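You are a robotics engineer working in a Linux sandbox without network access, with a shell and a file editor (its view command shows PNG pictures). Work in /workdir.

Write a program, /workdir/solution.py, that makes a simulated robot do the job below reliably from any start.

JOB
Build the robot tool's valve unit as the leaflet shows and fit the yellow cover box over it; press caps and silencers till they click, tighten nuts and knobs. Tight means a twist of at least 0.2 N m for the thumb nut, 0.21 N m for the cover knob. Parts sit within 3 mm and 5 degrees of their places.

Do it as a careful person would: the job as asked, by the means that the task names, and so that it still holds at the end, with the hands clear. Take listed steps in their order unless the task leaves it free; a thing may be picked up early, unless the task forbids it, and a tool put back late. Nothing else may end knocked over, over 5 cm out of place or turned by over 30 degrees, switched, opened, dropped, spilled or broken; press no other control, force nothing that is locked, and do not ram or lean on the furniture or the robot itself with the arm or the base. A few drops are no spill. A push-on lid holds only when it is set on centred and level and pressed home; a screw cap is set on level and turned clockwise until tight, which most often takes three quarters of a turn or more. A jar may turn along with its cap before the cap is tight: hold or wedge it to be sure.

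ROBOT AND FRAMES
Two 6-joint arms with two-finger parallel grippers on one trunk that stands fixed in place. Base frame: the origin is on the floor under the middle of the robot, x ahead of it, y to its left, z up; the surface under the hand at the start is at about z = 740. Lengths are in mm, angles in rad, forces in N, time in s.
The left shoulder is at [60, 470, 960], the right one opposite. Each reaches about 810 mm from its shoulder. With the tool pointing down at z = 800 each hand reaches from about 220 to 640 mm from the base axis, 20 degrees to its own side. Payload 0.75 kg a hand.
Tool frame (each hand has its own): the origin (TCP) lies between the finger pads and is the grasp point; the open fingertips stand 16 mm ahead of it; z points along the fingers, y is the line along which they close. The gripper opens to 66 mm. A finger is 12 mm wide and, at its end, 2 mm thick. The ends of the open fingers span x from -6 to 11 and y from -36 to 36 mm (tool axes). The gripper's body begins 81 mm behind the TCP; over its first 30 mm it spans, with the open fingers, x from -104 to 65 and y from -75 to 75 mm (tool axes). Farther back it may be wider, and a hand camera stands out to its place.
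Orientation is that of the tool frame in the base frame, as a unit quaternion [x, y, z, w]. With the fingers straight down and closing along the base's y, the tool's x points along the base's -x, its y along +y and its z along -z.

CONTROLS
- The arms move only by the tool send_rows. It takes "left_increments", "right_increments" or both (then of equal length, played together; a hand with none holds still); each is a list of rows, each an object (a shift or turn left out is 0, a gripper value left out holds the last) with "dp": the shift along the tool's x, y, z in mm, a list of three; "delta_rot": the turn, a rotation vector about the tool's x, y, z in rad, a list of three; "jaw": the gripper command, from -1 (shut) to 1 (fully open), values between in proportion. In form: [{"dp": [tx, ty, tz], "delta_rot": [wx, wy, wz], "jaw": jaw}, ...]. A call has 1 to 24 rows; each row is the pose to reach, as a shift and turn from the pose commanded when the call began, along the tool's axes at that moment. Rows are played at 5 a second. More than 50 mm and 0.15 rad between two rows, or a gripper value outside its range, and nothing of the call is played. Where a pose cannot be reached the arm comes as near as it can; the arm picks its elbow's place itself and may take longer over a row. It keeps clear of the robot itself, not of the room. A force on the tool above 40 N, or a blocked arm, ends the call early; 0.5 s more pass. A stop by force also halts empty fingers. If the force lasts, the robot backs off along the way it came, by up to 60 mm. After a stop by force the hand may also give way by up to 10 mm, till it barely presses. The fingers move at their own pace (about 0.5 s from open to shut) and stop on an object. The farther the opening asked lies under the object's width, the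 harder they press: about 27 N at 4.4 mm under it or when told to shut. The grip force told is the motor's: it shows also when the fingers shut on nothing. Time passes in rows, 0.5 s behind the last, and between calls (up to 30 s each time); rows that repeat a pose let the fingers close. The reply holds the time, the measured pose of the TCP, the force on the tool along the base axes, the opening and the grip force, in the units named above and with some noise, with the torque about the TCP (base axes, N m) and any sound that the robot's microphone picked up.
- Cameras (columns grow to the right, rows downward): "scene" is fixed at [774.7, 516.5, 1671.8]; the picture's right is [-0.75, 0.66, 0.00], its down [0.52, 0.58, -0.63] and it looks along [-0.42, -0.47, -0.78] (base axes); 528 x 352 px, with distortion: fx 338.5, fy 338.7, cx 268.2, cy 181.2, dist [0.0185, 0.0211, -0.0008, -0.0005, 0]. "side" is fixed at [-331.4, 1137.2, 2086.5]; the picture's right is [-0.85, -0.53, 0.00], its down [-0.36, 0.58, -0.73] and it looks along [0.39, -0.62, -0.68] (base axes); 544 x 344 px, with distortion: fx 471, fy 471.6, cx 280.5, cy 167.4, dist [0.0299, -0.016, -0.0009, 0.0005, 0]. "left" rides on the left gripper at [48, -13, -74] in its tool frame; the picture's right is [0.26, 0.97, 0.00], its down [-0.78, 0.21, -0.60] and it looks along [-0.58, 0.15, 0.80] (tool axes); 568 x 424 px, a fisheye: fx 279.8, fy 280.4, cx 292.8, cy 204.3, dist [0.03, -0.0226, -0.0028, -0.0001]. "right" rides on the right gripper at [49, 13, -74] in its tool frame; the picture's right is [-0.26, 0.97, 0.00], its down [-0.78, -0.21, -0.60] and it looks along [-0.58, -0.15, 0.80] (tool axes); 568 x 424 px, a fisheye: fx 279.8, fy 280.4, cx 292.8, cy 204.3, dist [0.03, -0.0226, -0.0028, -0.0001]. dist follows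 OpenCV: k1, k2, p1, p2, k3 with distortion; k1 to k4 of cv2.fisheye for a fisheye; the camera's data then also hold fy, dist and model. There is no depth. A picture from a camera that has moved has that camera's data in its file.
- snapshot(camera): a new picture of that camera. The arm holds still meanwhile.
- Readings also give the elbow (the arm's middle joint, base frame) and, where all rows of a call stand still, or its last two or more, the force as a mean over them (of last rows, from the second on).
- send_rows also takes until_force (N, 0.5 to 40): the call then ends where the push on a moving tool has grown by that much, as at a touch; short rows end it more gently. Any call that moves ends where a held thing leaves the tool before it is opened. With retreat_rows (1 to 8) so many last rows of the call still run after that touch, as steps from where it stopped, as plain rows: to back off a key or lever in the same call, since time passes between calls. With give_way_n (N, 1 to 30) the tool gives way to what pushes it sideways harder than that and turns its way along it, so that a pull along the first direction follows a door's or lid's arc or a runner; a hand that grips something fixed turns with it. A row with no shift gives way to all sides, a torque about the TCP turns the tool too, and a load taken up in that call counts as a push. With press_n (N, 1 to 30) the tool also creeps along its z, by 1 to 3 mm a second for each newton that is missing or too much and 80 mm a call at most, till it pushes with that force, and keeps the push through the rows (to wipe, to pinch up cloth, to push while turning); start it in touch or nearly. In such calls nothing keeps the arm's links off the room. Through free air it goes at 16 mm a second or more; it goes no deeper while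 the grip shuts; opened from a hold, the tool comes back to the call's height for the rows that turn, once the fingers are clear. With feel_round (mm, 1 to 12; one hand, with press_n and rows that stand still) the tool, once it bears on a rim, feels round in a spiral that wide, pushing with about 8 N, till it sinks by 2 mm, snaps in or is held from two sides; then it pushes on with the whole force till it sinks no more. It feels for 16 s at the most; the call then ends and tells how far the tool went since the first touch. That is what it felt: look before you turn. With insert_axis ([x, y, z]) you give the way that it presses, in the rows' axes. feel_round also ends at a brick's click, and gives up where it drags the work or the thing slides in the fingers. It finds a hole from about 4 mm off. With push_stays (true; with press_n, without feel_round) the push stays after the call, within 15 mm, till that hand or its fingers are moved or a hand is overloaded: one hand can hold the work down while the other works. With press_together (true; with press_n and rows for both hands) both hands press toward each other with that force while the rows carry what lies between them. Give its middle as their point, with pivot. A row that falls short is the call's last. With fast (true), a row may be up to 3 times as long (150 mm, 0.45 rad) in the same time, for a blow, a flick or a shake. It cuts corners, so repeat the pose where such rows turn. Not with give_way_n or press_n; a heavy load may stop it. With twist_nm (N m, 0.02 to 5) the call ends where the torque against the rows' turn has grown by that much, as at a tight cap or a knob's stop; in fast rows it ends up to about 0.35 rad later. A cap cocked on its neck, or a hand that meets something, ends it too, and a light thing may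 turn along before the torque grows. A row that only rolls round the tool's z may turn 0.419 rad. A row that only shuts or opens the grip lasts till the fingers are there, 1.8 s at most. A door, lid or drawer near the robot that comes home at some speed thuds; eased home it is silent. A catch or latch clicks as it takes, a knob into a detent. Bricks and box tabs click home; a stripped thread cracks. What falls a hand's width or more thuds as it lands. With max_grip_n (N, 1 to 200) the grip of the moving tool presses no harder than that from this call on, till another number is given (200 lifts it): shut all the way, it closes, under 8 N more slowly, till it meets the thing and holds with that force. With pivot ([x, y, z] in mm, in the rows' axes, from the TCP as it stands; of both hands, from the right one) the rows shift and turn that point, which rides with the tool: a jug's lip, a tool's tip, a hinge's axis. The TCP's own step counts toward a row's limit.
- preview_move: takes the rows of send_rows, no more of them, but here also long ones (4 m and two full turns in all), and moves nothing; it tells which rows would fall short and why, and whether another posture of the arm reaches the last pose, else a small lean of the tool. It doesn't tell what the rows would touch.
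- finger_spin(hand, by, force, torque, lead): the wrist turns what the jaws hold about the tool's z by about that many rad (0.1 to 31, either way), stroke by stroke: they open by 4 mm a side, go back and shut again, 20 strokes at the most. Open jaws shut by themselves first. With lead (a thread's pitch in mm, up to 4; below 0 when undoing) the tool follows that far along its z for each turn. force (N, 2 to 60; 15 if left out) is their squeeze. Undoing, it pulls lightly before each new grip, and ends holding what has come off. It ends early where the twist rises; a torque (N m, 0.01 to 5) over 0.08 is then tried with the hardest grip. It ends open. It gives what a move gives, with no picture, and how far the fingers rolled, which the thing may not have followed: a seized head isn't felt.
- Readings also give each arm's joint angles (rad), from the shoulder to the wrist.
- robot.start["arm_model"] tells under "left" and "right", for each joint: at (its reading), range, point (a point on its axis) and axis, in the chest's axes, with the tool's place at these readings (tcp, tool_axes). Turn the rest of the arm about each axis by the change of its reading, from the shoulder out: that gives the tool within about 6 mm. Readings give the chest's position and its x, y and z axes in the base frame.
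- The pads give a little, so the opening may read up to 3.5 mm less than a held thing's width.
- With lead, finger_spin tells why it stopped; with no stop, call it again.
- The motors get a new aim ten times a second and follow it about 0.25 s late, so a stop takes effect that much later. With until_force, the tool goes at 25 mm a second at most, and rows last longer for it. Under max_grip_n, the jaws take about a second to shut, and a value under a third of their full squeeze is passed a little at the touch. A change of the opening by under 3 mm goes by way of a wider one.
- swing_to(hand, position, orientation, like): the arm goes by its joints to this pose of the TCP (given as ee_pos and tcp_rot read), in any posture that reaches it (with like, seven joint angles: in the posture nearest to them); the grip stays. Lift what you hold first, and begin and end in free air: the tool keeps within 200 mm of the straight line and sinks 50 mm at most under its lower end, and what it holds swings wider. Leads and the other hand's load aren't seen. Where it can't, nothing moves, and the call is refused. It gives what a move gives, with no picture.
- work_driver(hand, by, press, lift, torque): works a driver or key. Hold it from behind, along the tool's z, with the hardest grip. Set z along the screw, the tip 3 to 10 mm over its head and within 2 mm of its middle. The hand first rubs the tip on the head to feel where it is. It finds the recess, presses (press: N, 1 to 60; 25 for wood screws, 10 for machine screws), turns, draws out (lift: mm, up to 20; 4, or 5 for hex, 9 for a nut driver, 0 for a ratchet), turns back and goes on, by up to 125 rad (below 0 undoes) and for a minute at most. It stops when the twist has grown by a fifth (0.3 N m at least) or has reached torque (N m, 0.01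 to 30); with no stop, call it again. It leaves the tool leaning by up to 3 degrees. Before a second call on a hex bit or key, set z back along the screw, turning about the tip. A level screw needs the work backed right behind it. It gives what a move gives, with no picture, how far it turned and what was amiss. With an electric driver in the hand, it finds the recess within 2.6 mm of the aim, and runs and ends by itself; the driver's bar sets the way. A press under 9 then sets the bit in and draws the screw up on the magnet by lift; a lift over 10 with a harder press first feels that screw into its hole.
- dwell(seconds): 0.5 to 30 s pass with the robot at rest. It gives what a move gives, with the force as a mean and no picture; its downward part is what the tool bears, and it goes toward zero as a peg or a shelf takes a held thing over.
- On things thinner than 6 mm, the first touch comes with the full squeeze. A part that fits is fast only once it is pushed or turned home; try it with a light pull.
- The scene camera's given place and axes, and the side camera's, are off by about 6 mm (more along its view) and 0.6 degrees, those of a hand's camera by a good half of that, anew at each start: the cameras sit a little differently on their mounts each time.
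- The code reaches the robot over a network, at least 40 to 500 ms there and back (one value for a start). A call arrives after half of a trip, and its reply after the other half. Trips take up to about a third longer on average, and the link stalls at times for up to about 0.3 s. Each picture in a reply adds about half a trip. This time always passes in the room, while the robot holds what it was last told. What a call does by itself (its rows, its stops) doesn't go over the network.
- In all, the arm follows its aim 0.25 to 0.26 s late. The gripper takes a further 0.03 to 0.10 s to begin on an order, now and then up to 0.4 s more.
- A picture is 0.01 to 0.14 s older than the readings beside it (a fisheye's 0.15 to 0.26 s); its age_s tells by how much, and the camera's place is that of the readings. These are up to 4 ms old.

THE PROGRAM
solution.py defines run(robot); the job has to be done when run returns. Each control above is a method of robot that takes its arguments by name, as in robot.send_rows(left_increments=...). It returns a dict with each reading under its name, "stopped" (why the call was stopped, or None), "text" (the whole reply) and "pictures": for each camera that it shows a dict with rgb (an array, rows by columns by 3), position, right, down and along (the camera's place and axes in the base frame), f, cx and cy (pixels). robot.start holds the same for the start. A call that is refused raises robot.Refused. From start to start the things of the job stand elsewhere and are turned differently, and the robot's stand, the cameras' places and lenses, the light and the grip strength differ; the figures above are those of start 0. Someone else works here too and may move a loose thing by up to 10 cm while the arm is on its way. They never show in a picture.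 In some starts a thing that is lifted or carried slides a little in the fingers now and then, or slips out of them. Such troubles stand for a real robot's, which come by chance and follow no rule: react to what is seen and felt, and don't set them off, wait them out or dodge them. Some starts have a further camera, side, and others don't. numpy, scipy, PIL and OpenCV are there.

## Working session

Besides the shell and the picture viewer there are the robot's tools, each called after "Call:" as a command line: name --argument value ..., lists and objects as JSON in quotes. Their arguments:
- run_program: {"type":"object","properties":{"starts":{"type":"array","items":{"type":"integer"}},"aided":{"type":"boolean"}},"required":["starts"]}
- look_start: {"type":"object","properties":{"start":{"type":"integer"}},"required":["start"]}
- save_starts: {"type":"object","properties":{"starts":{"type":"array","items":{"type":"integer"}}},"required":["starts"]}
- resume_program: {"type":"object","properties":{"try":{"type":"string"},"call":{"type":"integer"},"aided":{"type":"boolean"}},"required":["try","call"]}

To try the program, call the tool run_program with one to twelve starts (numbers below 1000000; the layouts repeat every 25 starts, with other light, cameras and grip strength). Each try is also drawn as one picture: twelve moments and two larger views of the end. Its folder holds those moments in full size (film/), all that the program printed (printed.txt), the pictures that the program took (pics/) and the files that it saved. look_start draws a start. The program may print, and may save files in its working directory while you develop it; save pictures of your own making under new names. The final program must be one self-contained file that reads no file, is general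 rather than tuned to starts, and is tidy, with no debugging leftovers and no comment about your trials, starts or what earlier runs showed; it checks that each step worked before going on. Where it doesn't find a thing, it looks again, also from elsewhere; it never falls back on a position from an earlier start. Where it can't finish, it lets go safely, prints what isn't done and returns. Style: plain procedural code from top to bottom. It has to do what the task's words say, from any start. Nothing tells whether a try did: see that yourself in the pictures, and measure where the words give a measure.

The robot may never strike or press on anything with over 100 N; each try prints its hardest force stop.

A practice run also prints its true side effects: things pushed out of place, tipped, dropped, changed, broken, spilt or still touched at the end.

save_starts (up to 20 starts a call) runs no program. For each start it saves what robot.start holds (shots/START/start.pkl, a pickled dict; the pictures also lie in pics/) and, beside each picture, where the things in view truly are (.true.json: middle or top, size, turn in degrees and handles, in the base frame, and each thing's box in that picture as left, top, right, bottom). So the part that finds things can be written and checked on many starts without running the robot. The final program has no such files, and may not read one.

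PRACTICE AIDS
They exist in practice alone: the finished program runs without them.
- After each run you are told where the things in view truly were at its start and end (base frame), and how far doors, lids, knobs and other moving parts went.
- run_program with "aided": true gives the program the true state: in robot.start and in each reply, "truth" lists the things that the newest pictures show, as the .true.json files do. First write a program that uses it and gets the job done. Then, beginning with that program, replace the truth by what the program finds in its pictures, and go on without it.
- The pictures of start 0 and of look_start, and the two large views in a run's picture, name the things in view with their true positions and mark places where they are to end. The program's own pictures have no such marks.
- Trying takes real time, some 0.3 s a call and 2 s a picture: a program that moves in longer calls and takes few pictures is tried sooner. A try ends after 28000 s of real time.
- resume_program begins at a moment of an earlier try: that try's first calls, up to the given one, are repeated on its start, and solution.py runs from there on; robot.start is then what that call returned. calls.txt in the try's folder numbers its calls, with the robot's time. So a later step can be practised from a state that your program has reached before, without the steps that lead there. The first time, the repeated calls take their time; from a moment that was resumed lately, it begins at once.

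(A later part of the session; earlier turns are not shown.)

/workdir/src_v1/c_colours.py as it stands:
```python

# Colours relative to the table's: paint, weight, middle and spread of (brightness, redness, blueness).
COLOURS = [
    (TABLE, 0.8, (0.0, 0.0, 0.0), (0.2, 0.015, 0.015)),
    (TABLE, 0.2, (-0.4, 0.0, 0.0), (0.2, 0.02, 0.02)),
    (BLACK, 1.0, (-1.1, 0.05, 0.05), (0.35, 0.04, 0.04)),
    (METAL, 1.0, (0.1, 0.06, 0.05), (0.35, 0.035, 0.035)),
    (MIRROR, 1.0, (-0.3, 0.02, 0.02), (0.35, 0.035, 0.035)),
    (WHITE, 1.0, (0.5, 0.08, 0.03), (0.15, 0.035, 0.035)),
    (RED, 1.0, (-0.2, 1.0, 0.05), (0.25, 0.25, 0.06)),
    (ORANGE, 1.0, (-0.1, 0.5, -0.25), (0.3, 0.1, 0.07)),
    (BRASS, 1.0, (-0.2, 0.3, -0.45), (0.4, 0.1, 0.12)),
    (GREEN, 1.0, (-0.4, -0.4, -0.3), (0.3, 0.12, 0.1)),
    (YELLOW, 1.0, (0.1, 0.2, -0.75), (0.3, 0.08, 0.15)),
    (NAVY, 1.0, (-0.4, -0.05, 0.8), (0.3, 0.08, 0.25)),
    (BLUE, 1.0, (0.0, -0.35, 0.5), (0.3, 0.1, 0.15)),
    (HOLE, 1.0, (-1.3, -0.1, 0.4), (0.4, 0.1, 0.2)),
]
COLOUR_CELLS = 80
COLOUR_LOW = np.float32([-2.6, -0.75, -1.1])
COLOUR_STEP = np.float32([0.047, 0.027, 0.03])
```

```bash
cd /workdir; cat src/b_things.py src/c_colours.py
```

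```text
def fingers(width):
    """The two fingers in the tool frame, at an opening."""
    model = []
    for side in (1, -1):
        corners = [(-1.8, 0.3, 16), (8.2, 0.3, 16), (-1.8, 2.1, 16), (8.2, 2.1, 16),
                   (19.9, 4.4, -42), (19.9, 27, -42), (-27.4, 7.3, -57), (-27.4, 24, -57)]
        near, far = side * (width / 2 + 4), side * (width / 2 + 26)
        model += [solid([(x, side * (y + width / 2), z) for x, y, z in corners], BLACK, creased=False),
                  lathe([(12, near), (12, far)], BLACK, (20, 0, -53), -X * np.pi / 2, sides=10, edged=False),
                  box((-29, 26), (near, far), (-85, -55), BLACK, edged=False)]
    return model


def fixture_model():
    """The base with the manifold, from the middle of its foot; the hoses are on the -x side."""
    model = [box((-102.1, 101.8), (-134.5, 134.5), (1, 11.3), NAVY),
             box((-53.8, 83.5), (-109.3, 109.3), (11.3, 28.4), METAL),
             box((-35.4, 66.1), (-86.7, 86.7), (28.4, DECK), BLUE)]
    for side in (1, -1):
        model += [hole(3.75, (x, side * y, DECK)) for x in (-16.6, 15.4) for y in (16, 48)]
        model += [hole(4.3, (50.3, side * 32, DECK)),
                  lathe([(2.9, DECK), (2.9, 91.4), (1.9, 92.4)], METAL, (-16.6, side * 76, 0), sides=10),
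                  lathe([(3.8, 28.4), (3.8, 126.8), (2.8, 127.8)], METAL, (42.4, side * 95, 0), sides=10)]
        model += [lathe([(5.2, 11.3), (5.2, 13.6)], WHITE, (x, side * 126.4, 0), sides=10) for x in (-91.7, 92.9)]
    for y in (-24, 0, 24):
        model += [lathe([(3.7, -89), (3.7, -50)], RED, (0, y, 38.6), Y * np.pi / 2, sides=8),
                  lathe([(5, -50), (5, -35.4)], BRASS, (0, y, 38.6), Y * np.pi / 2, sides=6, edged=False)]
    return model


def block_model(paint):
    body = [box((-26.5, 26.5), (-10.65, 10.65), (8.7, 35.5), paint)]
    return body + [lathe([(2, 0), (3, 1.5), (3, 8.7)], BRASS, (x, 0, 0), sides=10) for x in (-16, 16)]


def valve_model():
    return (block_model(METAL) + [box((-26.5, -20.9), (y - 0.04, y + 0.04), (12.6, 31.8), BLACK, mark=True) for y in (-10.65, 10.65)]
            + [box((-26.54, -26.46), (-10.65, 10.65), (12.6, 31.8), BLACK, mark=True), hole(4, (-26.8, 0, 22), BLUE, Y * np.pi / 2),
               lathe([(4.3, 35.5), (4.3, 66.7), (2.9, 68.1)], METAL, (STEM, 0, 0), sides=16)])


def knob_model():
    flanks = ((-17, 14), (-6, 15.2), (6, 15.2), (17, 14))
    rim = [(r * np.cos((lobe + a) * DEG), r * np.sin((lobe + a) * DEG), z)
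           for lobe in range(0, 360, 72) for a, r in flanks for z in (5, 18)]
    return [solid(rim, BLACK), lathe([(7, 0), (7, 5)], BLACK, edged=False), hole(3.6, (0, 0, 18))]


def cover_model():
    model = [rounded((-74.6, 74.6), (-114.7, 114.7), (0, 108.4), 4, YELLOW),
             box((-74.65, -74.55), (-41.5, 41.5), (0, 39.5), OTHER, mark=True),
             box((-60.6, -43.3), (-39.7, 39.7), (108.38, 108.42), BLACK, mark=True),
             lathe([(5.45, -42), (5.45, 42)], BLACK, (0, 0, 142.5), X * np.pi / 2, sides=10)]
    for side in (1, -1):
        model += [hole(5.2, (29.9, side * 95, 108.4)), lathe([(5.45, 108.4), (5.45, 134.5)], BLACK, (0, side * 50, 0), sides=10)]
    return model


DECK, STEM = 48.0, 13.2
FIXTURE = fixture_model()
RACK = ([box((-40.4, 40.4), (-131, 131), (0, 11.8), WHITE)] + [hole(4, (0, y, 11.8)) for y in (-70, -110)]
        + [hole(3.4, (x, y, 11.8)) for x in (-16, 16) for y in (-29.8, 14.3, 58.4, 102.5)])
BAR_REST = [box((-19, 19), (y - 6, y + 6), (-12, 0.5), METAL) for y in (-51, 51)] + [box((-9, 9), (-45, 45), (-12, -9), WHITE)]
LEAFLET = [solid([(x, y, z) for y in (-210, 210) for x, z in ((0, 0), (138, 283), (240, 0))], WHITE)]
UNEXPLORED = [box((-260, 520), (-700, 700), (0, 152), OTHER),
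              solid([(x, y, z) for y in (-350, 310) for x, z in ((215, 0), (353, 290), (540, 290), (540, 0))], OTHER)]
UPPER_LIMB, LOWER_LIMB = [box((-55, 115), (-55, 55), (0, 350), OTHER)], [box((-55, 55), (-55, 55), (-40, 345), OTHER)]
WHOLE_HAND = [box((-50, 75), (-85, 85), (-240, 20), OTHER), box((-115, -50), (-45, 45), (-160, -90), OTHER)]
ROBOT_BASE = ([box((-200, 180), (-690, 690), (770, 830), BLACK)]
              + [lathe([(95, 830), (60, 1000)], BLACK, (60, y, 0), sides=8) for y in (-470, 470)])

PAD, SCREW_PAD = np.array([3.0, 0, 11]), np.array([1.0, 0, 11])
ALL_TURNS = np.array([spin(Z, k * 15 * DEG) for k in range(24)])
TILTS = (0, 8, 16, 24, 30, 35, 40, 45, 50, 55, 60, 65)


def grips(points, width, yaws=(0,), cost=0.0, most=65, pad=PAD):
    """Ways to hold a part: the pads' middle on one of the points, the best first, at all tilts about the closing line."""
    tilts = sorted({sign * tilt for tilt in TILTS for sign in (1, -1) if tilt <= most})
    return [dict(tool=tool_pose(point, yaw * DEG, tilt * DEG) @ pose(-pad), width=width, tilt=abs(tilt),
                 cost=cost + 0.5 * rank + (tilt / 30) ** 2)
            for rank, point in enumerate(points) for yaw in yaws for tilt in tilts]


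def kind(name, model, alike, holds, seats, entry, fixing="set", falls=(), raised=0):
    """A kind of part.

    alike: how often it looks the same in a full turn. entry: how far above its seat it first touches.
    falls: the turns, in degrees, by which it may have fallen over. raised: the height of its own stand.
    """
    corners = np.concatenate([piece["corners"] for piece in model])
    rests = [pose(Z * raised)] * (raised > 0) + [np.eye(4)]
    for fall in falls:
        fallen = pose(turn=fall * DEG)
        rests.append(shifted(fallen, Z * (0.3 - carry(fallen, corners)[:, 2].min())))
    return dict(name=name, model=model, turns=np.array([spin(Z, k * 2 * np.pi / alike) for k in range(alike)]),
                round=alike > 2, grips=holds, seats=[pose(seat) for seat in seats], entry=entry, fixing=fixing,
                rests=rests, corners=corners, middle=(corners.min(0) + corners.max(0)) / 2,
                skin=skin(model, np.ptp(corners, axis=0).max() ** 0.7 / 3.6))


VALVE_TOP = DECK + 28
STEMS = [(STEM - 0.6, y) for y in (48, 16, -48)]
SILENCER = kind(
    "silencer",
    [lathe([(2.2, 0), (3.4, 2), (3.4, 10.5)], BRASS, sides=12), lathe([(8.85, 10.5), (8.85, 15.2)], BRASS),
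     lathe([(7.7, 15.2), (6.9, 36), (5.9, 37)], ORANGE)],
    24, grips([(0, 0, 24), (0, 0, 29)], 15), [(50.3, y, DECK - 10) for y in (32, -32)], 10, "click", [95 * Y])
VALVE = kind(
    "valve", valve_model(),
    1, grips([(0, 0, 30), (-12, 0, 30), (12, 0, 30)], 22, (0, 180)) + grips([(0, 0, 27), (0, 0, 31)], 54, (90, 270), 0.2),
    [(-0.6, y, DECK - 8) for y in (48, 16, -48)], 8, falls=[90 * X, -90 * X, 70 * X, -70 * X])
BLOCK = kind(
    "blanking block", block_model(GREEN),
    2, grips([(0, 0, 30), (-12, 0, 30), (12, 0, 30)], 22) + grips([(0, 0, 27), (0, 0, 31)], 54, (90,), 0.2),
    [(-0.6, -16, DECK - 8)], 8, falls=[90 * X])
BAR = kind(
    "clamp bar", [box((-8.85, 8.85), (-85.6, 85.6), (0.8, 8), BLACK)] + [hole(3.55, (0, y, 8)) for y in (-76, 76)],
    2, grips([(0, y, 7) for y in (0, -16, 16)], 18, (90,), most=45), [(-16.6, 0, VALVE_TOP)], 92.4 - VALVE_TOP, raised=12)
NUT = kind(
    "thumb nut",
    [lathe([(12.7, 4.6), (12.7, 14.2), (11.9, 15)], BRASS, sides=24), lathe([(6, 0), (6, 4.6)], BRASS, edged=False),
     hole(2.9, (0, 0, 15))],
    24, grips([(0, 0, 9), (0, 0, 11)], 26, pad=SCREW_PAD), [(-16.6, y, VALVE_TOP + 8) for y in (76, -76)], 92.4 - VALVE_TOP - 8, "screw")
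COIL = kind(
    "coil",
    [lathe([(12.8, 0), (12.8, 24)], BLACK, sides=24), lathe([(12.9, 7.4), (12.9, 16)], MIRROR, sides=24), hole(4.65, (0, 0, 24))],
    24, grips([(0, 0, 15), (0, 0, 19)], 26), [(x, y, VALVE_TOP) for x, y in STEMS], 32, falls=[90 * Y])
CAP = kind(
    "cap", [lathe([(8.55, 0), (8.55, 10.5), (6.4, 12)], RED)],
    24, grips([(0, 0, 8), (0, 0, 10)], 18), [(x, y, VALVE_TOP + 24) for x, y in STEMS], 8, "click")
COVER = kind(
    "cover", cover_model(),
    1, grips([(0, y, 139) for y in (0, -12, 12)], 11, (90, 270), most=40), [(12.5, 0, 12)], 116)
KNOB = kind(
    "knob", knob_model(),
    5, grips([(1, 0, 10.5), (1, 0, 13)], 29, (90, 270), pad=SCREW_PAD), [(42.4, y, 120.5) for y in (95, -95)], 7.3, "screw")
STEPS = (SILENCER, VALVE, BLOCK, BAR, NUT, COIL, CAP, COVER, KNOB)

# The paints' colours relative to the table's: paint, weight, middle and spread of (brightness, redness, blueness).
COLOURS = [
    (TABLE, 0.85, (0.06, 0.02, 0.03), (0.14, 0.14, 0.17)),
    (TABLE, 0.15, (-0.35, 0.10, 0.10), (0.25, 0.20, 0.25)),
    (BLACK, 0.40, (-1.29, 0.42, 0.33), (0.32, 0.38, 0.52)),
    (BLACK, 0.28, (-0.62, 1.03, 0.63), (0.21, 0.17, 0.27)),
    (BLACK, 0.27, (-0.85, 0.65, 1.01), (0.23, 0.19, 0.26)),
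    (BLACK, 0.05, (-0.80, 1.50, -2.0), (0.35, 0.30, 0.70)),
    (METAL, 1.00, (0.31, 1.10, 0.69), (0.26, 0.24, 0.30)),
    (MIRROR, 0.26, (-0.40, -0.38, 2.28), (0.22, 0.65, 0.38)),
    (MIRROR, 0.37, (-0.17, 0.06, 0.11), (0.16, 0.30, 0.27)),
    (MIRROR, 0.37, (-0.14, 0.75, 0.81), (0.28, 0.28, 0.68)),
    (WHITE, 1.00, (0.52, 1.00, 0.60), (0.18, 0.38, 0.38)),
    (RED, 0.43, (-0.12, 3.59, -2.06), (0.22, 0.18, 0.32)),
    (RED, 0.57, (-0.19, 3.54, -0.31), (0.36, 0.26, 0.42)),
    (ORANGE, 1.00, (-0.38, 2.73, -2.37), (0.33, 0.16, 0.19)),
    (BRASS, 0.74, (-0.22, 2.40, -2.87), (0.38, 0.22, 0.15)),
    (BRASS, 0.26, (-0.14, 1.45, -2.40), (0.71, 0.59, 0.36)),
    (GREEN, 1.00, (-0.41, -2.86, -2.51), (0.36, 0.20, 0.20)),
    (YELLOW, 1.00, (0.08, 2.04, -3.38), (0.24, 0.18, 0.15)),
    (NAVY, 1.00, (-0.33, -1.36, 3.46), (0.24, 0.62, 0.22)),
    (BLUE, 1.00, (-0.14, -2.49, 3.07), (0.30, 0.18, 0.16)),
    (HOLE, 0.50, (-2.00, 0.27, 0.19), (0.80, 0.40, 0.50)),
    (HOLE, 0.50, (-1.41, -2.03, 3.17), (0.28, 0.30, 0.20)),
]
COLOUR_LOW, COLOUR_STEP, COLOUR_CELLS = np.float32([-2.4, -3.4, -3.8]), np.float32([0.14, 0.15, 0.15]), (24, 51, 52)
```

```bash
cd /workdir; cat src/d_vision.py
```

```text
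# ------------------------------------------------------------------ pictures

def project(view, points):
    """Pixels of points in the base frame."""
    local = (points - view["pose"][:3, 3]) @ view["pose"][:3, :3]
    k = view["dist"]
    off = np.hypot(local[..., 0], local[..., 1]) + 1e-9
    angle = np.arctan2(off, local[..., 2])
    if view["model"] == "fisheye":
        square = np.minimum(angle, 1.3) ** 2
        bent = angle * (1 + square * (k[0] + square * (k[1] + square * (k[2] + square * k[3]))))
    else:
        flat = np.tan(np.minimum(angle, 1.2))
        bent = flat * (1 + flat ** 2 * (k[0] + flat ** 2 * k[1]))
    return local[..., :2] * (bent / off)[..., None] * view["focal"] + view["centre"]


def rays(view, pixels):
    """Unit directions in the base frame through pixels of a hand camera."""
    flat = (pixels - view["centre"]) / view["focal"]
    k = view["dist"]
    bent = np.hypot(flat[..., 0], flat[..., 1]) + 1e-9
    angle = bent
    for _ in range(4):
        square = np.minimum(angle, 1.3) ** 2
        angle = bent / (1 + square * (k[0] + square * (k[1] + square * (k[2] + square * k[3]))))
    local = np.concatenate([flat * (np.sin(angle) / bent)[..., None], np.cos(angle)[..., None]], -1)
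    return local @ view["pose"][:3, :3].T


def on_table(view, ways):
    """Whether rays from the camera end on the table."""
    eye = view["pose"][:3, 3]
    ends = eye + ways * ((TABLE_Z - eye[2]) / np.minimum(ways[..., 2], -1e-3))[..., None]
    return ((ends[..., :2] > view["span"][0]) & (ends[..., :2] < view["span"][1])).all(-1)


def in_picture(view, pixels, margin=3):
    rows, columns = view["rgb"].shape[:2]
    return ((pixels > margin).all(-1) & (pixels < (columns - 1 - margin, rows - 1 - margin)).all(-1)
            & (np.linalg.norm(pixels - view["centre"], axis=-1) < 1.03 * view["focal"][0] - margin))


def colour_table():
    """The chance of each paint in every cell of a grid over brightness, redness and blueness."""
    grid = COLOUR_LOW + COLOUR_STEP * np.indices(COLOUR_CELLS).reshape(3, -1).T
    density = np.full((len(grid), OTHER + 1), 1e-5, np.float32)
    density[:, OTHER] = 0.004
    for paint, weight, middle, spread in COLOURS:
        density[:, paint] += weight / np.prod(spread) * (1 + (((grid - middle) / spread) ** 2).sum(1) / 5) ** -4 / 14
    return density / density.sum(1, keepdims=True)


CHANCE = colour_table()
LIKENESS = np.sqrt(CHANCE / CHANCE.max(1, keepdims=True))
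LIKENESS[:, OTHER] = 0.7
PASSES_FOR = np.eye(OTHER + 1, dtype=np.float32)
PASSES_FOR[[WHITE, METAL, TABLE, METAL, WHITE, BLACK], [METAL, WHITE, MIRROR, MIRROR, MIRROR, MIRROR]] = 1, 1, 0.6, 0.6, 0.4, 0.1
ODDS = np.log(CHANCE @ PASSES_FOR + 0.04)
ODDS[:, OTHER] = -0.5


def colour_features(rgb, table_colour):
    """Brightness, redness and blueness, all relative to the table's colour."""
    red, green, blue = np.moveaxis(rgb / np.float32(table_colour), -1, 0)
    mean = (red + green + blue) / 3
    return np.stack([np.log(mean + 0.05)] + [np.arcsinh(20 * (tint - green) / (mean + 0.3)) for tint in (red, blue)], -1)


def make_view(picture, camera_pose, span, former_table):
    """A picture with its lens, its pose, and the colour cell of every pixel."""
    smooth = cv2.GaussianBlur(picture["rgb"].astype(np.float32), (0, 0), 0.6)
    view = dict(rgb=np.uint8(smooth + 0.5), pose=camera_pose, span=span, model=picture["model"], dist=picture["dist"],
                focal=np.array([picture["f"], picture["fy"]]), centre=np.array([picture["cx"], picture["cy"]]))
    pixels = np.mgrid[0:smooth.shape[1]:5, 0:smooth.shape[0]:5].reshape(2, -1).T
    colours = smooth[pixels[:, 1], pixels[:, 0]] + 1
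    tint = colours[:, [0, 2]] / colours[:, 1:2]
    usable = on_table(view, rays(view, pixels)) & (colours[:, 1] > 62) & (colours[:, 1] < 245)
    if former_table is None:
        usable &= (abs(tint - (0.95, 0.92)) < 0.25).all(1)
        former_table = np.median(colours[usable], 0)
    usable &= (abs(tint - former_table[[0, 2]] / former_table[1]) < 0.035).all(1)
    view["table"] = np.median(colours[usable], 0) if usable.sum() > 200 else former_table
    cell = np.round((colour_features(smooth, view["table"]) - COLOUR_LOW) / COLOUR_STEP).astype(int)
    view["cell"] = np.ravel_multi_index(np.moveaxis(cell, -1, 0), COLOUR_CELLS, mode="clip").astype(np.uint16)
    return view


def cells_at(view, pixels):
    return view["cell"][tuple(np.clip(pixels[..., 1 - k] + 0.5, 0, view["cell"].shape[k] - 1).astype(int) for k in (0, 1))]


def trace(view, scene, way):
    """What rays from the camera meet of a scene, a list of (model, pose): depth, paint and index in the scene."""
    eye = view["pose"][:3, 3]
    depth = np.full(len(way), np.inf)
    paint = np.where(on_table(view, way), TABLE, OTHER)
    owner = np.full(len(way), -1)
    for index, (model, frame) in enumerate(scene):
        own_way, own_eye = way @ frame[:3, :3], (eye - frame[:3, 3]) @ frame[:3, :3]
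        for piece in model:
            to_middle = piece["middle"] - own_eye
            clear = to_middle @ to_middle - piece["radius"] ** 2
            near = np.nonzero(own_way @ to_middle > (np.sqrt(clear) if clear > 0 else -np.inf))[0]
            if len(near):
                slope = own_way[near] @ piece["planes"][:, :3].T + 1e-12
                reach = -(piece["planes"][:, :3] @ own_eye + piece["planes"][:, 3]) / slope
                entries = np.where(slope < 0, reach, -np.inf)
                enter = entries.max(1)
                hit = (enter < np.where(slope > 0, reach, np.inf).min(1)) & (enter > 0) & (enter < depth[near])
                depth[near[hit]], paint[near[hit]], owner[near[hit]] = enter[hit], piece["paint"], index
                if piece["paint"] == METAL:
                    upright = piece["planes"][entries[hit].argmax(1), :3] @ frame[2, :3] < 0.6
                    paint[near[hit][upright]] = MIRROR
    return depth, paint, owner


def outline(view, model, frame, around, spacing=3.0):
    """The model's edges that the picture should show, with the paints on their two sides."""
    eye = view["pose"][:3, 3]
    own_eye = (eye - frame[:3, 3]) @ frame[:3, :3]
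    points, ways = [np.zeros((0, 3))], [np.zeros((0, 3))]
    tags = [np.zeros((0, 2), int)]  # DEV
    for piece in model:
        if piece["edged"]:
            front = (piece["planes"][:, :3] @ own_eye + piece["planes"][:, 3] > 0)[piece["faces"]]
            shown = (front[:, 0] != front[:, 1]) | (front.all(1) & piece["sharp"])
            points.append(piece["points"][shown])
            ways.append(piece["ways"][shown])
            tags.append(np.c_[np.full(shown.sum(), [id(p) for p in model].index(id(piece))), np.nonzero(shown)[0]])  # DEV
    points, ways = np.concatenate(points), np.concatenate(ways)
    pixels = project(view, carry(frame, points))
    along = project(view, carry(frame, points + 0.2 * ways)) - pixels
    normals = unit(along)[:, ::-1] * (1, -1)
    steep = np.linalg.norm(along, axis=1) * np.linalg.norm(points - own_eye, axis=1) < 0.04 * view["focal"][0]
    keep = np.nonzero(in_picture(view, pixels) & ~steep)[0]
    keep = keep[np.unique(np.floor(pixels[keep] / spacing) @ (1, 1000), return_index=True)[1]]
    points, pixels, normals = points[keep], pixels[keep], normals[keep]
    sides = np.concatenate([pixels - 1.3 * normals, pixels + 1.3 * normals])
    depth, paint, owner = (each.reshape(2, -1) for each in trace(view, [(model, frame)] + around, rays(view, sides)))
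    distance = np.linalg.norm(points - own_eye, axis=1)
    seen = (depth.min(0) > 0.975 * distance - 1) & ((owner == 0) & (depth < 1.025 * distance + 1)).any(0)
    crease = (paint[0] == paint[1]) & (abs(np.minimum(depth[0], 1e4) - np.minimum(depth[1], 1e4)) < 0.05 * distance)
    seen &= ~crease | (paint[0] != BLACK)
    return dict(points=points[seen], normals=normals[seen], paints=paint.T[seen], crease=crease[seen],
                tags=np.concatenate(tags)[keep][seen],  # DEV
                )


def match_edges(view, edges, frame, reach):
    """For each edge point the likeliest step in the picture along its normal, and how clear that is."""
    pixels = project(view, carry(frame, edges["points"]))
    offsets = np.arange(-reach - 2.5, reach + 2.6, 0.5)
    line = pixels[:, None] + offsets[:, None] * edges["normals"][:, None]
    beside = edges["normals"][:, None, ::-1] * (1, -1)
    rgb = view["rgb"].astype(np.float32)
    profile = sum(cv2.remap(rgb, (line + k * beside).astype(np.float32), None, cv2.INTER_LINEAR) for k in (-1, 0, 1)) / 3
    step = np.linalg.norm(profile[:, 2:] - profile[:, :-2], axis=2)[:, 3:-3]
    cells = cells_at(view, line)
    before = LIKENESS[cells[:, :-8], edges["paints"][:, :1]]
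    after = LIKENESS[cells[:, 8:], edges["paints"][:, 1:]]
    contrast = step / (profile[:, 4:-4].mean(2) + 40)
    merit = (contrast / (contrast + 0.08) * (0.15 + before) * (0.15 + after))[:, 1:-1]
    peak = (step[:, 1:-1] >= step[:, :-2]) & (step[:, 1:-1] > step[:, 2:]) & (contrast[:, 1:-1] > 0.02)
    best = np.argmax(merit * peak * np.exp(-0.7 * (offsets[5:-5] / reach) ** 2), 1)
    each = np.arange(len(best))
    low, top, high = (step[each, best + k] for k in range(3))
    offset = offsets[5:-5][best] + 0.25 * np.clip((high - low) / np.maximum(2 * top - low - high, 1e-6), -1, 1)
    return pixels + offset[:, None] * edges["normals"], np.minimum((merit * peak)[each, best] / 0.5, 1)


def leeway(frame, shift, turn):
    """How far a fit may stray: along and about the axes of a frame."""
    return dict(frame=frame, spread=np.concatenate([np.broadcast_to(shift, 3), np.broadcast_to(turn, 3)]))


def fit(view, model, frame, around, prior, reaches=(7, 3.5, 2), expected=None):
    """Moves a model's pose till its edges lie on those of the picture.

    Returns the pose, the share of the edges that were found, their number, and the pose's uncertainty.
    """
    axes, spread = prior["frame"], prior["spread"]
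    base = inverse(axes) @ (frame if expected is None else expected)
    start = inverse(axes) @ frame @ inverse(base)
    state = np.concatenate([start[:3, 3], turn_of(start)])
    nudges = np.diag([0.05] * 3 + [5e-4] * 3)
    result = dict(pose=frame, share=0.0, count=0, doubt=np.diag(spread ** 2))
    for reach in reaches:
        edges = outline(view, model, frame, around)
        if len(edges["points"]) < 6:
            return dict(result, share=0.0, count=0)
        target, clear = match_edges(view, edges, frame, reach)
        trust = clear * np.where(edges["crease"], 0.4, 1.0)
        for scale in np.geomspace(reach / 2, max(reach / 6, 0.5), 4):
            frames = np.array([axes @ pose(s[:3], s[3:]) @ base for s in np.vstack([state, state + nudges])])
            points = edges["points"] @ frames[:, :3, :3].transpose(0, 2, 1) + frames[:, None, :3, 3]
            miss = ((project(view, points) - target) * edges["normals"]).sum(-1)
            slope = (miss[1:] - miss[0]) / np.diag(nudges)[:, None]
            weight = trust / (1 + (miss[0] / scale) ** 2) ** 2 / (2.5 * scale) ** 2
            normal = (slope * weight) @ slope.T + np.diag(spread ** -2.0)
            state = state - np.linalg.solve(normal, slope @ (weight * miss[0]) + state / spread ** 2)
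        frame = axes @ pose(state[:3], state[3:]) @ base
        found = np.minimum(2 * clear, 1) * (abs(miss[0]) < 1.2)
        worth = np.where(edges["crease"], 0.3, 1.0)
        result = dict(pose=frame, share=float(found @ worth / worth.sum()), count=int(found.sum()),
                      doubt=np.linalg.inv(normal), strayed=length(state / spread))
        result.update(edges=edges, target=target, weight=weight, miss=miss[0], clear=clear)  # DEV
    return result


def best_shift(view, model, frame, around, reach):
    """The shift in the picture, up to reach pixels, at which the model's edges meet the right paints."""
    edges = outline(view, model, frame, around, spacing=4.0)
    use = np.nonzero(edges["paints"][:, 0] != edges["paints"][:, 1])[0]
    use = use[::1 + len(use) // 300]
    if len(use) < 6:
        return np.zeros(2), 0.0
    pixels, normals = project(view, carry(frame, edges["points"][use])), edges["normals"][use]
    best, score = np.zeros(2), 0.0
    for step, span in ((3, reach), (1, 3)):
        shifts = best + np.mgrid[-span:span + 1:step, -span:span + 1:step].reshape(2, -1).T
        gap = normals * (1 + 0.6 * step)
        scores = (LIKENESS[cells_at(view, pixels - gap + shifts[:, None]), edges["paints"][use, 0]]
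                  * LIKENESS[cells_at(view, pixels + gap + shifts[:, None]), edges["paints"][use, 1]]).mean(1)
        scores *= 1 - 0.1 * (shifts ** 2).sum(1) / reach ** 2
        best, score = shifts[np.argmax(scores)], float(scores.max())
    return best, score
```

```bash
cd /workdir; cat src/e_arm.py src/f_plan.py
```

```text
# ------------------------------------------------------------------ the arms' geometry and its calibration

HANDS, SIDE = ("left", "right"), dict(left=1, right=-1)
SHOULDER = dict(left=np.array([60.0, 470, 960]), right=np.array([60.0, -470, 960]))
UPPER_ARM, FOREARM, HAND_LENGTH = np.array([60.0, 0, 300]), 300.0, 199.7
JOINT_LOW = np.array([-2.6, -1.2, 0.36, -1.5, 0.12, -2.95])
JOINT_HIGH = np.array([2.6, 1.2217, 3.0, 1.5, 2.17, 2.95])

# What an arm's readings may be off by: six joints, the camera's shift and turn, the shoulder's shift and lean.
ERROR_SPREAD = np.array([1.0 * DEG] * 3 + [2.5 * DEG] * 3 + [2.0, 2.0, 3.0] + [0.35 * DEG] * 3 + [4.5, 2.5, 1.2] + [0.3 * DEG] * 2)


def other_hand(hand):
    return HANDS[hand == "left"]


def tool_at(hand, joints):
    """The tool's pose as the robot reads it at these joint angles."""
    upper = about(2, joints[..., 0]) @ about(1, joints[..., 1])
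    fore = upper @ about(1, joints[..., 2])
    frames = np.zeros(joints.shape[:-1] + (4, 4))
    frames[..., :3, :3] = fore @ about(2, joints[..., 3]) @ about(1, joints[..., 4]) @ about(2, joints[..., 5])
    frames[..., :3, 3] = SHOULDER[hand] + upper @ UPPER_ARM + FOREARM * fore[..., 2] + HAND_LENGTH * frames[..., :3, 2]
    frames[..., 3, 3] = 1
    return frames


def joints_at(hand, frames):
    """The joint angles for tool poses as read; too far away, the elbow comes out straight."""
    wrist = frames[..., :3, 3] - HAND_LENGTH * frames[..., :3, 2] - SHOULDER[hand]
    upper, crook = length(UPPER_ARM), np.arctan2(UPPER_ARM[0], UPPER_ARM[2])
    bend = np.arccos(np.clip(((wrist ** 2).sum(-1) - upper ** 2 - FOREARM ** 2) / (2 * upper * FOREARM), -1, 1))
    swing = np.arctan2(wrist[..., 1], wrist[..., 0])
    lean = (np.arctan2(np.hypot(wrist[..., 0], wrist[..., 1]), wrist[..., 2])
            - np.arctan2(FOREARM * np.sin(bend), upper + FOREARM * np.cos(bend)))
    rest = np.swapaxes(about(2, swing) @ about(1, lean + bend), -1, -2) @ frames[..., :3, :3]
    return np.stack([swing, lean - crook, bend + crook, np.arctan2(rest[..., 1, 2], rest[..., 0, 2]),
                     np.arccos(np.clip(rest[..., 2, 2], -1, 1)), np.arctan2(rest[..., 2, 1], -rest[..., 2, 0])], -1)


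def stand_of(arm):
    shoulder, errors = SHOULDER[arm["hand"]], arm["errors"]
    return pose(shoulder + errors[12:15], (errors[15], errors[16], 0)) @ pose(-shoulder)


def mount_of(arm):
    return arm["mount"] @ pose(arm["errors"][6:9], arm["errors"][9:12])


def tool_of(arm, joints=None):
    """Where the tool truly is, now or at these joint readings."""
    return stand_of(arm) @ tool_at(arm["hand"], (arm["joints"] if joints is None else joints) + arm["errors"][:6])


def joints_for(arm, frames):
    """The joint readings at which the tool truly has these poses."""
    return joints_at(arm["hand"], inverse(stand_of(arm)) @ np.asarray(frames)) - arm["errors"][:6]


def slack(arm, frames):
    """By how many rad tool poses keep off the nearest joint limit; below zero they are out of reach."""
    joints = joints_for(arm, frames)
    straightest = JOINT_LOW[2] - min(arm["errors"][2], 0)
    return np.minimum(np.minimum(joints - JOINT_LOW, JOINT_HIGH - joints).min(-1), joints[..., 2] - straightest)


def sighting(found, view, centre, floor):
    """What a fit says of the camera's pose, with its weight; centre is where the fit's leeway was set."""
    blur = np.diag(np.repeat(floor, 3) ** 2)
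    return dict(joints=view["joints"], seen=inverse(view["pose"]) @ found["pose"] @ centre, centre=centre,
                weight=np.linalg.cholesky(np.linalg.inv(found["doubt"] + blur)))


def misfits(arm, place):
    """For each of an arm's sightings, how badly it agrees with the arm's errors and this place of the fixture."""
    mount = mount_of(arm)
    rows = [gaps(inverse(sight["centre"]) @ mount @ sight["seen"]) @ sight["weight"] for sight in arm["finger_sights"]]
    if arm["sights"]:
        joints, seen, weight = (np.array([sight[key] for sight in arm["sights"]]) for key in ("joints", "seen", "weight"))
        fixture = pose((place[0], place[1], TABLE_Z), Z * place[2]) @ arm["sights"][0]["centre"]
        rows += list(np.einsum("ni,nij->nj", gaps(inverse(fixture) @ tool_of(arm, joints) @ mount @ seen), weight))
    return np.reshape(rows, (-1, 6))


def calibrate(job):
    """Finds both arms' errors and the fixture's place from all sightings."""
    size = len(ERROR_SPREAD)
    spread = np.concatenate([ERROR_SPREAD, ERROR_SPREAD, (40, 40, 0.12 * DEG)])
    expected = np.concatenate([np.zeros(2 * size), job["fixture_guess"][:2], [0]])
    values = np.concatenate([job["left"]["errors"], job["right"]["errors"], job["fixture"][:2, 3], turn_of(job["fixture"])[2:]])
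    for tolerance in (1e3, 20, 5, 5):
        normal, pull = np.diag(spread ** -2.0), (values - expected) / spread ** 2
        for first, hand in zip((0, size), HANDS):
            own = np.r_[first:first + size, 2 * size:2 * size + 3]
            tried = np.array([misfits(dict(job[hand], errors=each[:size]), each[size:])
                              for each in np.vstack([values[own], values[own] + np.diag(spread[own] / 1000)])])
            weight = np.repeat(1 / (1 + (tried[0] ** 2).sum(1) / tolerance ** 2), 6)
            slope = (tried[1:] - tried[0]).reshape(size + 3, -1) * 1000 / spread[own, None]
            normal[np.ix_(own, own)] += (slope * weight) @ slope.T
            pull[own] += slope @ (weight * tried[0].ravel())
        values = values - np.linalg.solve(normal, pull)
    job["left"]["errors"], job["right"]["errors"] = values[:size], values[size:2 * size]
    job["fixture"] = pose((values[-3], values[-2], TABLE_Z), Z * values[-1])


# ------------------------------------------------------------------ moving

OPEN = 66.0


def read_pose(reply, hand):
    return pose(reply[hand + "_ee_pos"], Rotation.from_quat(reply[hand + "_tcp_rot"]).as_matrix())


def camera_pose(picture):
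    axes = np.array([picture["right"], picture["down"], picture["along"]]).T
    return pose(picture["position"], Rotation.from_matrix(axes).as_matrix())


def new_arm(start, hand):
    read = read_pose(start, hand)
    return dict(hand=hand, joints=joints_at(hand, read), command=joints_at(hand, read), sag=np.zeros(6), unsure=1.0,
                errors=np.zeros(len(ERROR_SPREAD)), mount=inverse(read) @ camera_pose(start["pictures"][hand]),
                sights=[], finger_sights=[], opening=OPEN, width=OPEN, held=None, table=None, parked=False)


def joint_play(joints):
    """How far the command has to lead each joint before its friction yields."""
    load = 0.55 * np.sin(joints[1] + 0.2) + 0.45 * np.sin(joints[1] + joints[2])
    return np.array([2.6, 3.5 + 11.5 * max(load, 0.2), 8.0, 3.3, 3.6, 3.2]) / 1000


def note(job, reply):
    for hand in HANDS:
        job[hand].update(joints=joints_at(hand, read_pose(reply, hand)), width=reply[hand + "_width"])
    return reply


def lose_track(arm, push=0.0):
    """Guesses the command anew after a call in which the robot changed it by itself, ending on a downward push."""
    pushed = joints_for(arm, shifted(tool_of(arm), -Z * (0.01 + 1.1 * push)))
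    arm["command"] = pushed + arm["sag"] + (push > 0) * np.sign(pushed - arm["joints"]) * (0, 1, 1, 0, 0, 0) * joint_play(pushed)
    arm["unsure"] = 20.0


def play(job, arm, path, opening=None, learn=True, **options):
    """Sends the tool along true poses, leading each joint by its play so that it keeps to them.

    How far the joints sag under the command is learnt from where they come to rest in free air.
    """
    hand, start = arm["hand"], arm["joints"]
    arm["opening"] = arm["opening"] if opening is None else opening
    goal, side, commands = start, np.zeros(6), [arm["command"]]
    for joints in joints_for(arm, path):
        side, goal = np.clip(side + (joints - goal) / 0.001, -1, 1), joints
        aim = goal + arm["sag"] + side * joint_play(goal)
        step = inverse(tool_at(hand, commands[-1])) @ tool_at(hand, aim)
        count = int(max(length(step[:3, 3]) / 45, length(turn_of(step)) / 0.135)) + 1
        commands += list(np.linspace(commands[-1], aim, count + 1)[1:])
    for first in range(0, len(commands) - 1, 24):
        steps = inverse(tool_at(hand, commands[first])) @ tool_at(hand, np.array(commands[first + 1:first + 25]))
        rows = [dict(dp=step[:3, 3].tolist(), delta_rot=turn_of(step).tolist(), jaw=2 * arm["opening"] / OPEN - 1) for step in steps]
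        reply = note(job, job["robot"].send_rows(**{hand + "_increments": rows}, **options))
        trace_call(job, arm, path[-1], reply, options, len(rows))  # DEV
        if reply["stopped"]:
            lose_track(arm)
            return reply
    arm["command"] = commands[-1]
    arm["unsure"] += 0.12 + (length(goal - start) / 0.2) ** 2
    if learn:
        arm["unsure"] /= 1 + arm["unsure"]
        arm["sag"] = arm["sag"] + arm["unsure"] * np.clip(goal - arm["joints"], -0.06, 0.06) * (abs(side) > 0.9)
    return reply


def between(arm, start, goal, pace=32.0):
    """Poses on the way to a goal, with all joints turning evenly."""
    ends = joints_for(arm, [start, goal])
    fine = tool_of(arm, np.linspace(*ends, 21))
    steps = gaps(np.linalg.inv(fine[:-1]) @ fine[1:]).reshape(-1, 2, 3)
    count = int(20 * (np.linalg.norm(steps, axis=2) / (pace, 0.11)).max()) + 1
    return list(tool_of(arm, np.linspace(*ends, count + 1)[1:]))


def straight(start, goal, pace):
    """Poses on the straight line to a goal nearby."""
    shift, turn = goal[:3, 3] - start[:3, 3], turn_of(goal @ inverse(start))
    count = int(max(length(shift) / pace, length(turn) / 0.08)) + 1
    return [shifted(turned(start, share * turn, start[:3, 3]), share * shift) for share in np.arange(1, count + 1) / count]


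def within_reach(arm, frame, margin=0.04):
    """The pose drawn in or pushed out as far as it takes to be reached."""
    out = unit((frame[:3, 3] - SHOULDER[arm["hand"]]) * (1, 1, 0))
    shifts = sorted(range(-200, 120, 8), key=abs)
    frames = np.array([shifted(frame, out * shift) for shift in shifts])
    return frames[np.argmax(np.minimum(slack(arm, frames), margin))]


def table_span(job):
    return np.maximum(job["fixture"][:2, 3] + TABLE_SPAN, (185, -np.inf))


def look(job, arm):
    """A new picture of a hand's camera, placed by the calibration."""
    picture = job["robot"].snapshot(camera=arm["hand"])["pictures"][arm["hand"]]
    arm["joints"] = joints_at(arm["hand"], camera_pose(picture) @ inverse(arm["mount"]))
    view = make_view(picture, tool_of(arm) @ mount_of(arm), table_span(job), arm["table"])
    view.update(joints=arm["joints"], hand=arm["hand"], width=arm["width"], other_joints=job[other_hand(arm["hand"])]["joints"])
    arm["table"] = view["table"]
    trace_picture(job, arm, picture, view)  # DEV
    return view


def own_fingers(job, view):
    return fingers(round(view["width"])), view["pose"] @ inverse(mount_of(job[view["hand"]]))

# ------------------------------------------------------------------ keeping clear of things

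MAP_LOW, MAP_SHAPE = np.array([40.0, -790]), (900, 1580)
MARGINS = (0, 1, 2, 4, 7, 12, 18)
PARKED = dict(left=tool_pose((290, 500, 1010)), right=tool_pose((290, -500, 1010)))


def scene_of(job, *without):
    """Everything that stands on the table, as (model, pose)."""
    scene = [(FIXTURE, job["fixture"])] + job["others"]
    return scene + [(part["kind"]["model"], part["pose"]) for part in job["parts"] if not any(part is one for one in without)]


def height_map(scene):
    """For every square mm of the table, how high a point must be to keep each of the margins."""
    top = np.zeros(MAP_SHAPE, np.int16)
    for model, frame in scene:
        for piece in model:
            corners = carry(frame, piece["corners"])[:, :2] - MAP_LOW
            low, high = np.clip([corners.min(0), corners.max(0) + 1], 0, MAP_SHAPE).astype(int)
            cells = np.moveaxis(np.mgrid[low[0]:high[0], low[1]:high[1]], 0, -1) + MAP_LOW
            normals = piece["planes"][:, :3] @ frame[:3, :3].T
            rise = np.where(abs(normals[:, 2]) < 1e-6, 1e-6, normals[:, 2])
            heights = (normals @ frame[:3, 3] - piece["planes"][:, 3] - cells @ normals[:, :2].T) / rise - TABLE_Z
            roof, floor = heights[..., rise > 0].min(-1), heights[..., rise < 0].max(-1)
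            patch = top[low[0]:high[0], low[1]:high[1]]
            patch[:] = np.maximum(patch, np.where(roof >= floor, 4 * roof, 0))
    levels = np.zeros(MAP_SHAPE + (len(MARGINS),), np.int16)
    for margin in range(MARGINS[-1] + 1):
        if margin in MARGINS:
            levels[..., MARGINS.index(margin)] = top + (2 if margin < 10 else 4) * margin
        top = cv2.dilate(top, cv2.getStructuringElement(cv2.MORPH_RECT if margin % 2 else cv2.MORPH_CROSS, (3, 3)))
    return levels


def room(heights, points):
    """The widest of the margins that all of a set of points keep; -1 where one touches."""
    cells = np.clip(points[..., :2] - MAP_LOW + 0.5, 0, np.array(MAP_SHAPE) - 1).astype(np.int32)
    clear = (heights[cells[..., 0], cells[..., 1]] <= 4 * (points[..., 2:] - TABLE_Z)).all(-2)
    return np.array((-1,) + MARGINS)[clear.sum(-1)]


def hand_points(opening):
    """Points all over the hand in the tool frame; its body is taken a little larger than it is."""
    tips = fingers(opening)[::3]
    body = [box((-34, 32), (-79, 79), (-104, -77), BLACK), box((-38, 38), (-40, 40), (-235, -104), BLACK),
            box((-108, -38), (-38, 38), (-150, -101), BLACK), box((32, 67), (-28, 28), (-102, -72), BLACK),
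            box((-31, 34), (-opening / 2 - 29, opening / 2 + 29), (-77, -42), BLACK)]
    return np.concatenate([piece["points"] for piece in tips] + [skin(tips, 4.5)["points"], skin(body, 8)["points"]]
                          + [piece["points"][::3] for piece in body])


def hand_room(arm, heights, frames, opening, load=np.zeros((0, 3))):
    """The margin that hand, forearm and load keep at each of these tool poses."""
    own = np.concatenate([hand_points(round(opening)), load])
    around = np.array([(0, 0, -40), (25, 25, -30), (25, -25, -30), (-25, 25, -30), (-25, -25, -30)])
    found = [np.zeros(0)]
    for first in range(0, len(frames), 40):
        some = frames[first:first + 40]
        joints = joints_at(arm["hand"], some)
        along = (about(2, joints[:, 0]) @ about(1, joints[:, 1] + joints[:, 2]))[:, None, :, 2]
        forearm = (some[:, :3, 3] - HAND_LENGTH * some[:, :3, 2])[:, None] - along * np.arange(0, 240, 15)[:, None]
        points = [own @ some[:, :3, :3].transpose(0, 2, 1) + some[:, None, :3, 3]] + [forearm + step for step in around]
        found.append(room(heights, np.concatenate(points, 1)))
    return np.concatenate(found)


def route(arm, heights, goal, opening, load):
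    """A way to a pose: up, across as low as is safe, and down. None where there is none."""
    start, best = tool_of(arm), (0, None)
    for level in (0, 820, 850, 880, 910, 940, 970, 1000, 1030, 1060):
        high = [within_reach(arm, shifted(end, Z * (level - end[2, 3]))) if level > end[2, 3] + 8 else end for end in (start, goal)]
        across = between(arm, *high)
        up = straight(start, high[0], 25) + [high[0]] if high[0] is not start else []
        down = [high[1]] + straight(high[1], goal, 25) if high[1] is not goal else []
        path = np.array(up + across + down)
        slanted = [step for step in up + down if min(length(step[:2, 3] - end[:2, 3]) for end in (start, goal)) > 6]
        margin = hand_room(arm, heights, np.array(between(arm, *high, 14) + slanted), opening, load).min()
        if slack(arm, path).min() > min(0.005, slack(arm, start)) and margin > best[0]:
            best = (margin, list(path))
        if best[0] == MARGINS[-1]:
            break
    return best[1]


def travel(job, arm, goal, opening=None):
    """Takes the tool to a pose over the top of everything, the other arm out of the way; returns whether it got there."""
    other = job[other_hand(arm["hand"])]
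    if not other["parked"] and goal is not PARKED[arm["hand"]] and not other["held"]:
        travel(job, other, PARKED[other["hand"]])
    held = arm["held"]
    load = carry(held["in_hand"], np.concatenate([held["kind"]["skin"]["points"], held["kind"]["corners"]])) if held else np.zeros((0, 3))
    path = route(arm, height_map(scene_of(job, held)), goal, arm["width"] if held else OPEN, load)
    if path is None:
        say("no route", goal[:3, 3])  # DEV
        return False
    play(job, arm, path + path[-1:], opening)
    arm["parked"] = goal is PARKED[arm["hand"]]
    return length(tool_of(arm)[:3, 3] - goal[:3, 3]) < 25


# ------------------------------------------------------------------ choosing grips

ROOM_COST = {-1: np.inf, 0: 6.0, 1: 2.5, 2: 1.2, 4: 0.5, 7: 0.2, 12: 0.0, 18: 0.0}
TAKING, LEAVING = (16, 9), (10, 5)
REGRIP_COST = 5.0


def rise_for(kind, frame, tool):
    """How far above a grip the tool stops to look."""
    return max(carry(frame, kind["corners"])[:, 2].max() + 18 - carry(tool, (3, 0, 16))[2], 35)


def grip_costs(arm, heights, kind, frame, spares, lift, which=None):
    """For each grip on a part at this pose: the least cost, and the tool pose and opening that have it."""
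    chosen = [kind["grips"][k] for k in (range(len(kind["grips"])) if which is None else which)]
    tools = frame @ (ALL_TURNS if kind["round"] and spares is LEAVING else kind["turns"]) @ np.array([grip["tool"] for grip in chosen])[:, None]
    free = np.minimum(slack(arm, tools), slack(arm, tools + np.outer((0, 0, lift, 0), (0, 0, 0, 1))))
    lean = np.arccos(np.clip(-tools[..., 2, 2], -1, 1))
    costs = np.where((free > 0.03) & (abs(tools[..., 2, 1]) < 0.5) & (lean < 68 * DEG), (lean / (40 * DEG)) ** 2, np.inf)
    costs += 3 * abs(tools[..., 2, 1]) + 8 * np.maximum(0.15 - free, 0) + 0.15 * abs(joints_at(arm["hand"], tools)[..., 5])
    widths = np.array([grip["width"] for grip in chosen])[:, None] + np.zeros(costs.shape)
    extra, openings = np.full(costs.shape, np.inf), np.zeros(costs.shape)
    for rank, spare in enumerate(spares):
        for width in np.unique(widths):
            some = np.isfinite(costs) & (widths == width) & (extra > 0.6 * rank)
            opening = min(width + spare, OPEN)
            tight = np.array([ROOM_COST[int(m)] for m in hand_room(arm, heights, tools[some], opening)]) + 0.6 * rank
            openings[some] = np.where(tight < extra[some], opening, openings[some])
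            extra[some] = np.minimum(tight, extra[some])
    each, best = np.arange(len(chosen)), np.argmin(costs + extra, 1)
    return dict(cost=(costs + extra)[each, best], tool=tools[each, best], opening=openings[each, best])


def free_spots(job, heights, part, count=14):
    """Poses at which a part could stand on open table, where the arms reach well."""
    taken = cv2.distanceTransform((heights[..., 0] == 0).astype(np.uint8), cv2.DIST_L2, 3)
    spots = np.mgrid[240:620:10, -430:500:10].reshape(2, -1).T
    space = taken[tuple((spots - MAP_LOW).astype(int).T)] - np.ptp(part["kind"]["corners"][:, :2], axis=0).max() / 2
    far = np.max([np.linalg.norm(spots - SHOULDER[hand][:2], axis=1) for hand in HANDS], 0)
    merit = np.where(space > 12, np.minimum(space, 45) - 0.12 * np.maximum(far, 560), -np.inf)
    chosen = []
    while len(chosen) < count and np.isfinite(merit.max()):
        chosen.append(spots[np.argmax(merit)])
        merit[np.linalg.norm(spots - chosen[-1], axis=1) < 45] = -np.inf
    yaws = [0] if part["kind"]["round"] else np.arange(0, 360 / len(part["kind"]["turns"]), 30)
    return [pose((x, y, TABLE_Z), Z * yaw * DEG) for x, y in chosen for yaw in yaws]


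def plan_move(job, part, seat):
    """The best next move for a part: straight to its seat, or to a spot from which a new grip gets it there."""
    kind, heights = part["kind"], height_map(scene_of(job, part))
    own = np.array([grip["cost"] for grip in kind["grips"]])
    steep = np.array([grip["tilt"] for grip in kind["grips"]]) / 30
    lift = kind["entry"] + 12
    take = {hand: grip_costs(job[hand], heights, kind, part["pose"], TAKING, 55) for hand in HANDS}
    give = {hand: grip_costs(job[hand], heights, kind, job["fixture"] @ seat, LEAVING, lift) for hand in HANDS}
    for hand in HANDS:
        give[hand]["cost"] += own + (kind["fixing"] == "screw") * 12 * np.sqrt(steep)
        take[hand]["cost"] += 0.3 * job[hand]["parked"]

    def move(cost, hand, grip, put, index, final):
        held = inverse(kind["grips"][grip]["tool"])
        return dict(cost=cost, arm=job[hand], part=part, grip=kind["grips"][grip], final=final,
                    source=take[hand]["tool"][grip] @ held, opening=take[hand]["opening"][grip],
                    seat=put["tool"][index] @ held, release=put["opening"][index])

    moves = []
    for hand in HANDS:
        total = take[hand]["cost"] + give[hand]["cost"]
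        moves.append(move(total.min(), hand, np.argmin(total), give[hand], np.argmin(total), True))
    firsts = {hand: cheapest(take[hand]["cost"] + own) for hand in HANDS}
    seconds = {hand: cheapest(give[hand]["cost"]) for hand in HANDS}
    least = min((take[hand]["cost"] + own).min() for hand in HANDS) + min(give[hand]["cost"].min() for hand in HANDS)
    for spot in free_spots(job, heights, part):
        if min(each["cost"] for each in moves) <= least + REGRIP_COST + 1:
            break
        onward = min([30.0] + [(grip_costs(job[hand], heights, kind, spot, TAKING, 55, seconds[hand])["cost"]
                                + give[hand]["cost"][seconds[hand]]).min() for hand in HANDS if len(seconds[hand])])
        for hand in HANDS:
            if len(firsts[hand]):
                put = grip_costs(job[hand], heights, kind, spot, LEAVING, 45, firsts[hand])
                total = put["cost"] + (take[hand]["cost"] + own)[firsts[hand]] + onward + REGRIP_COST
                best = np.argmin(total)
                moves.append(move(total[best], hand, firsts[hand][best], put, best, False))
    return min(moves, key=lambda each: each["cost"])


def cheapest(costs, count=8):
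    order = np.argsort(costs)[:count]
    return order[np.isfinite(costs[order])]
```

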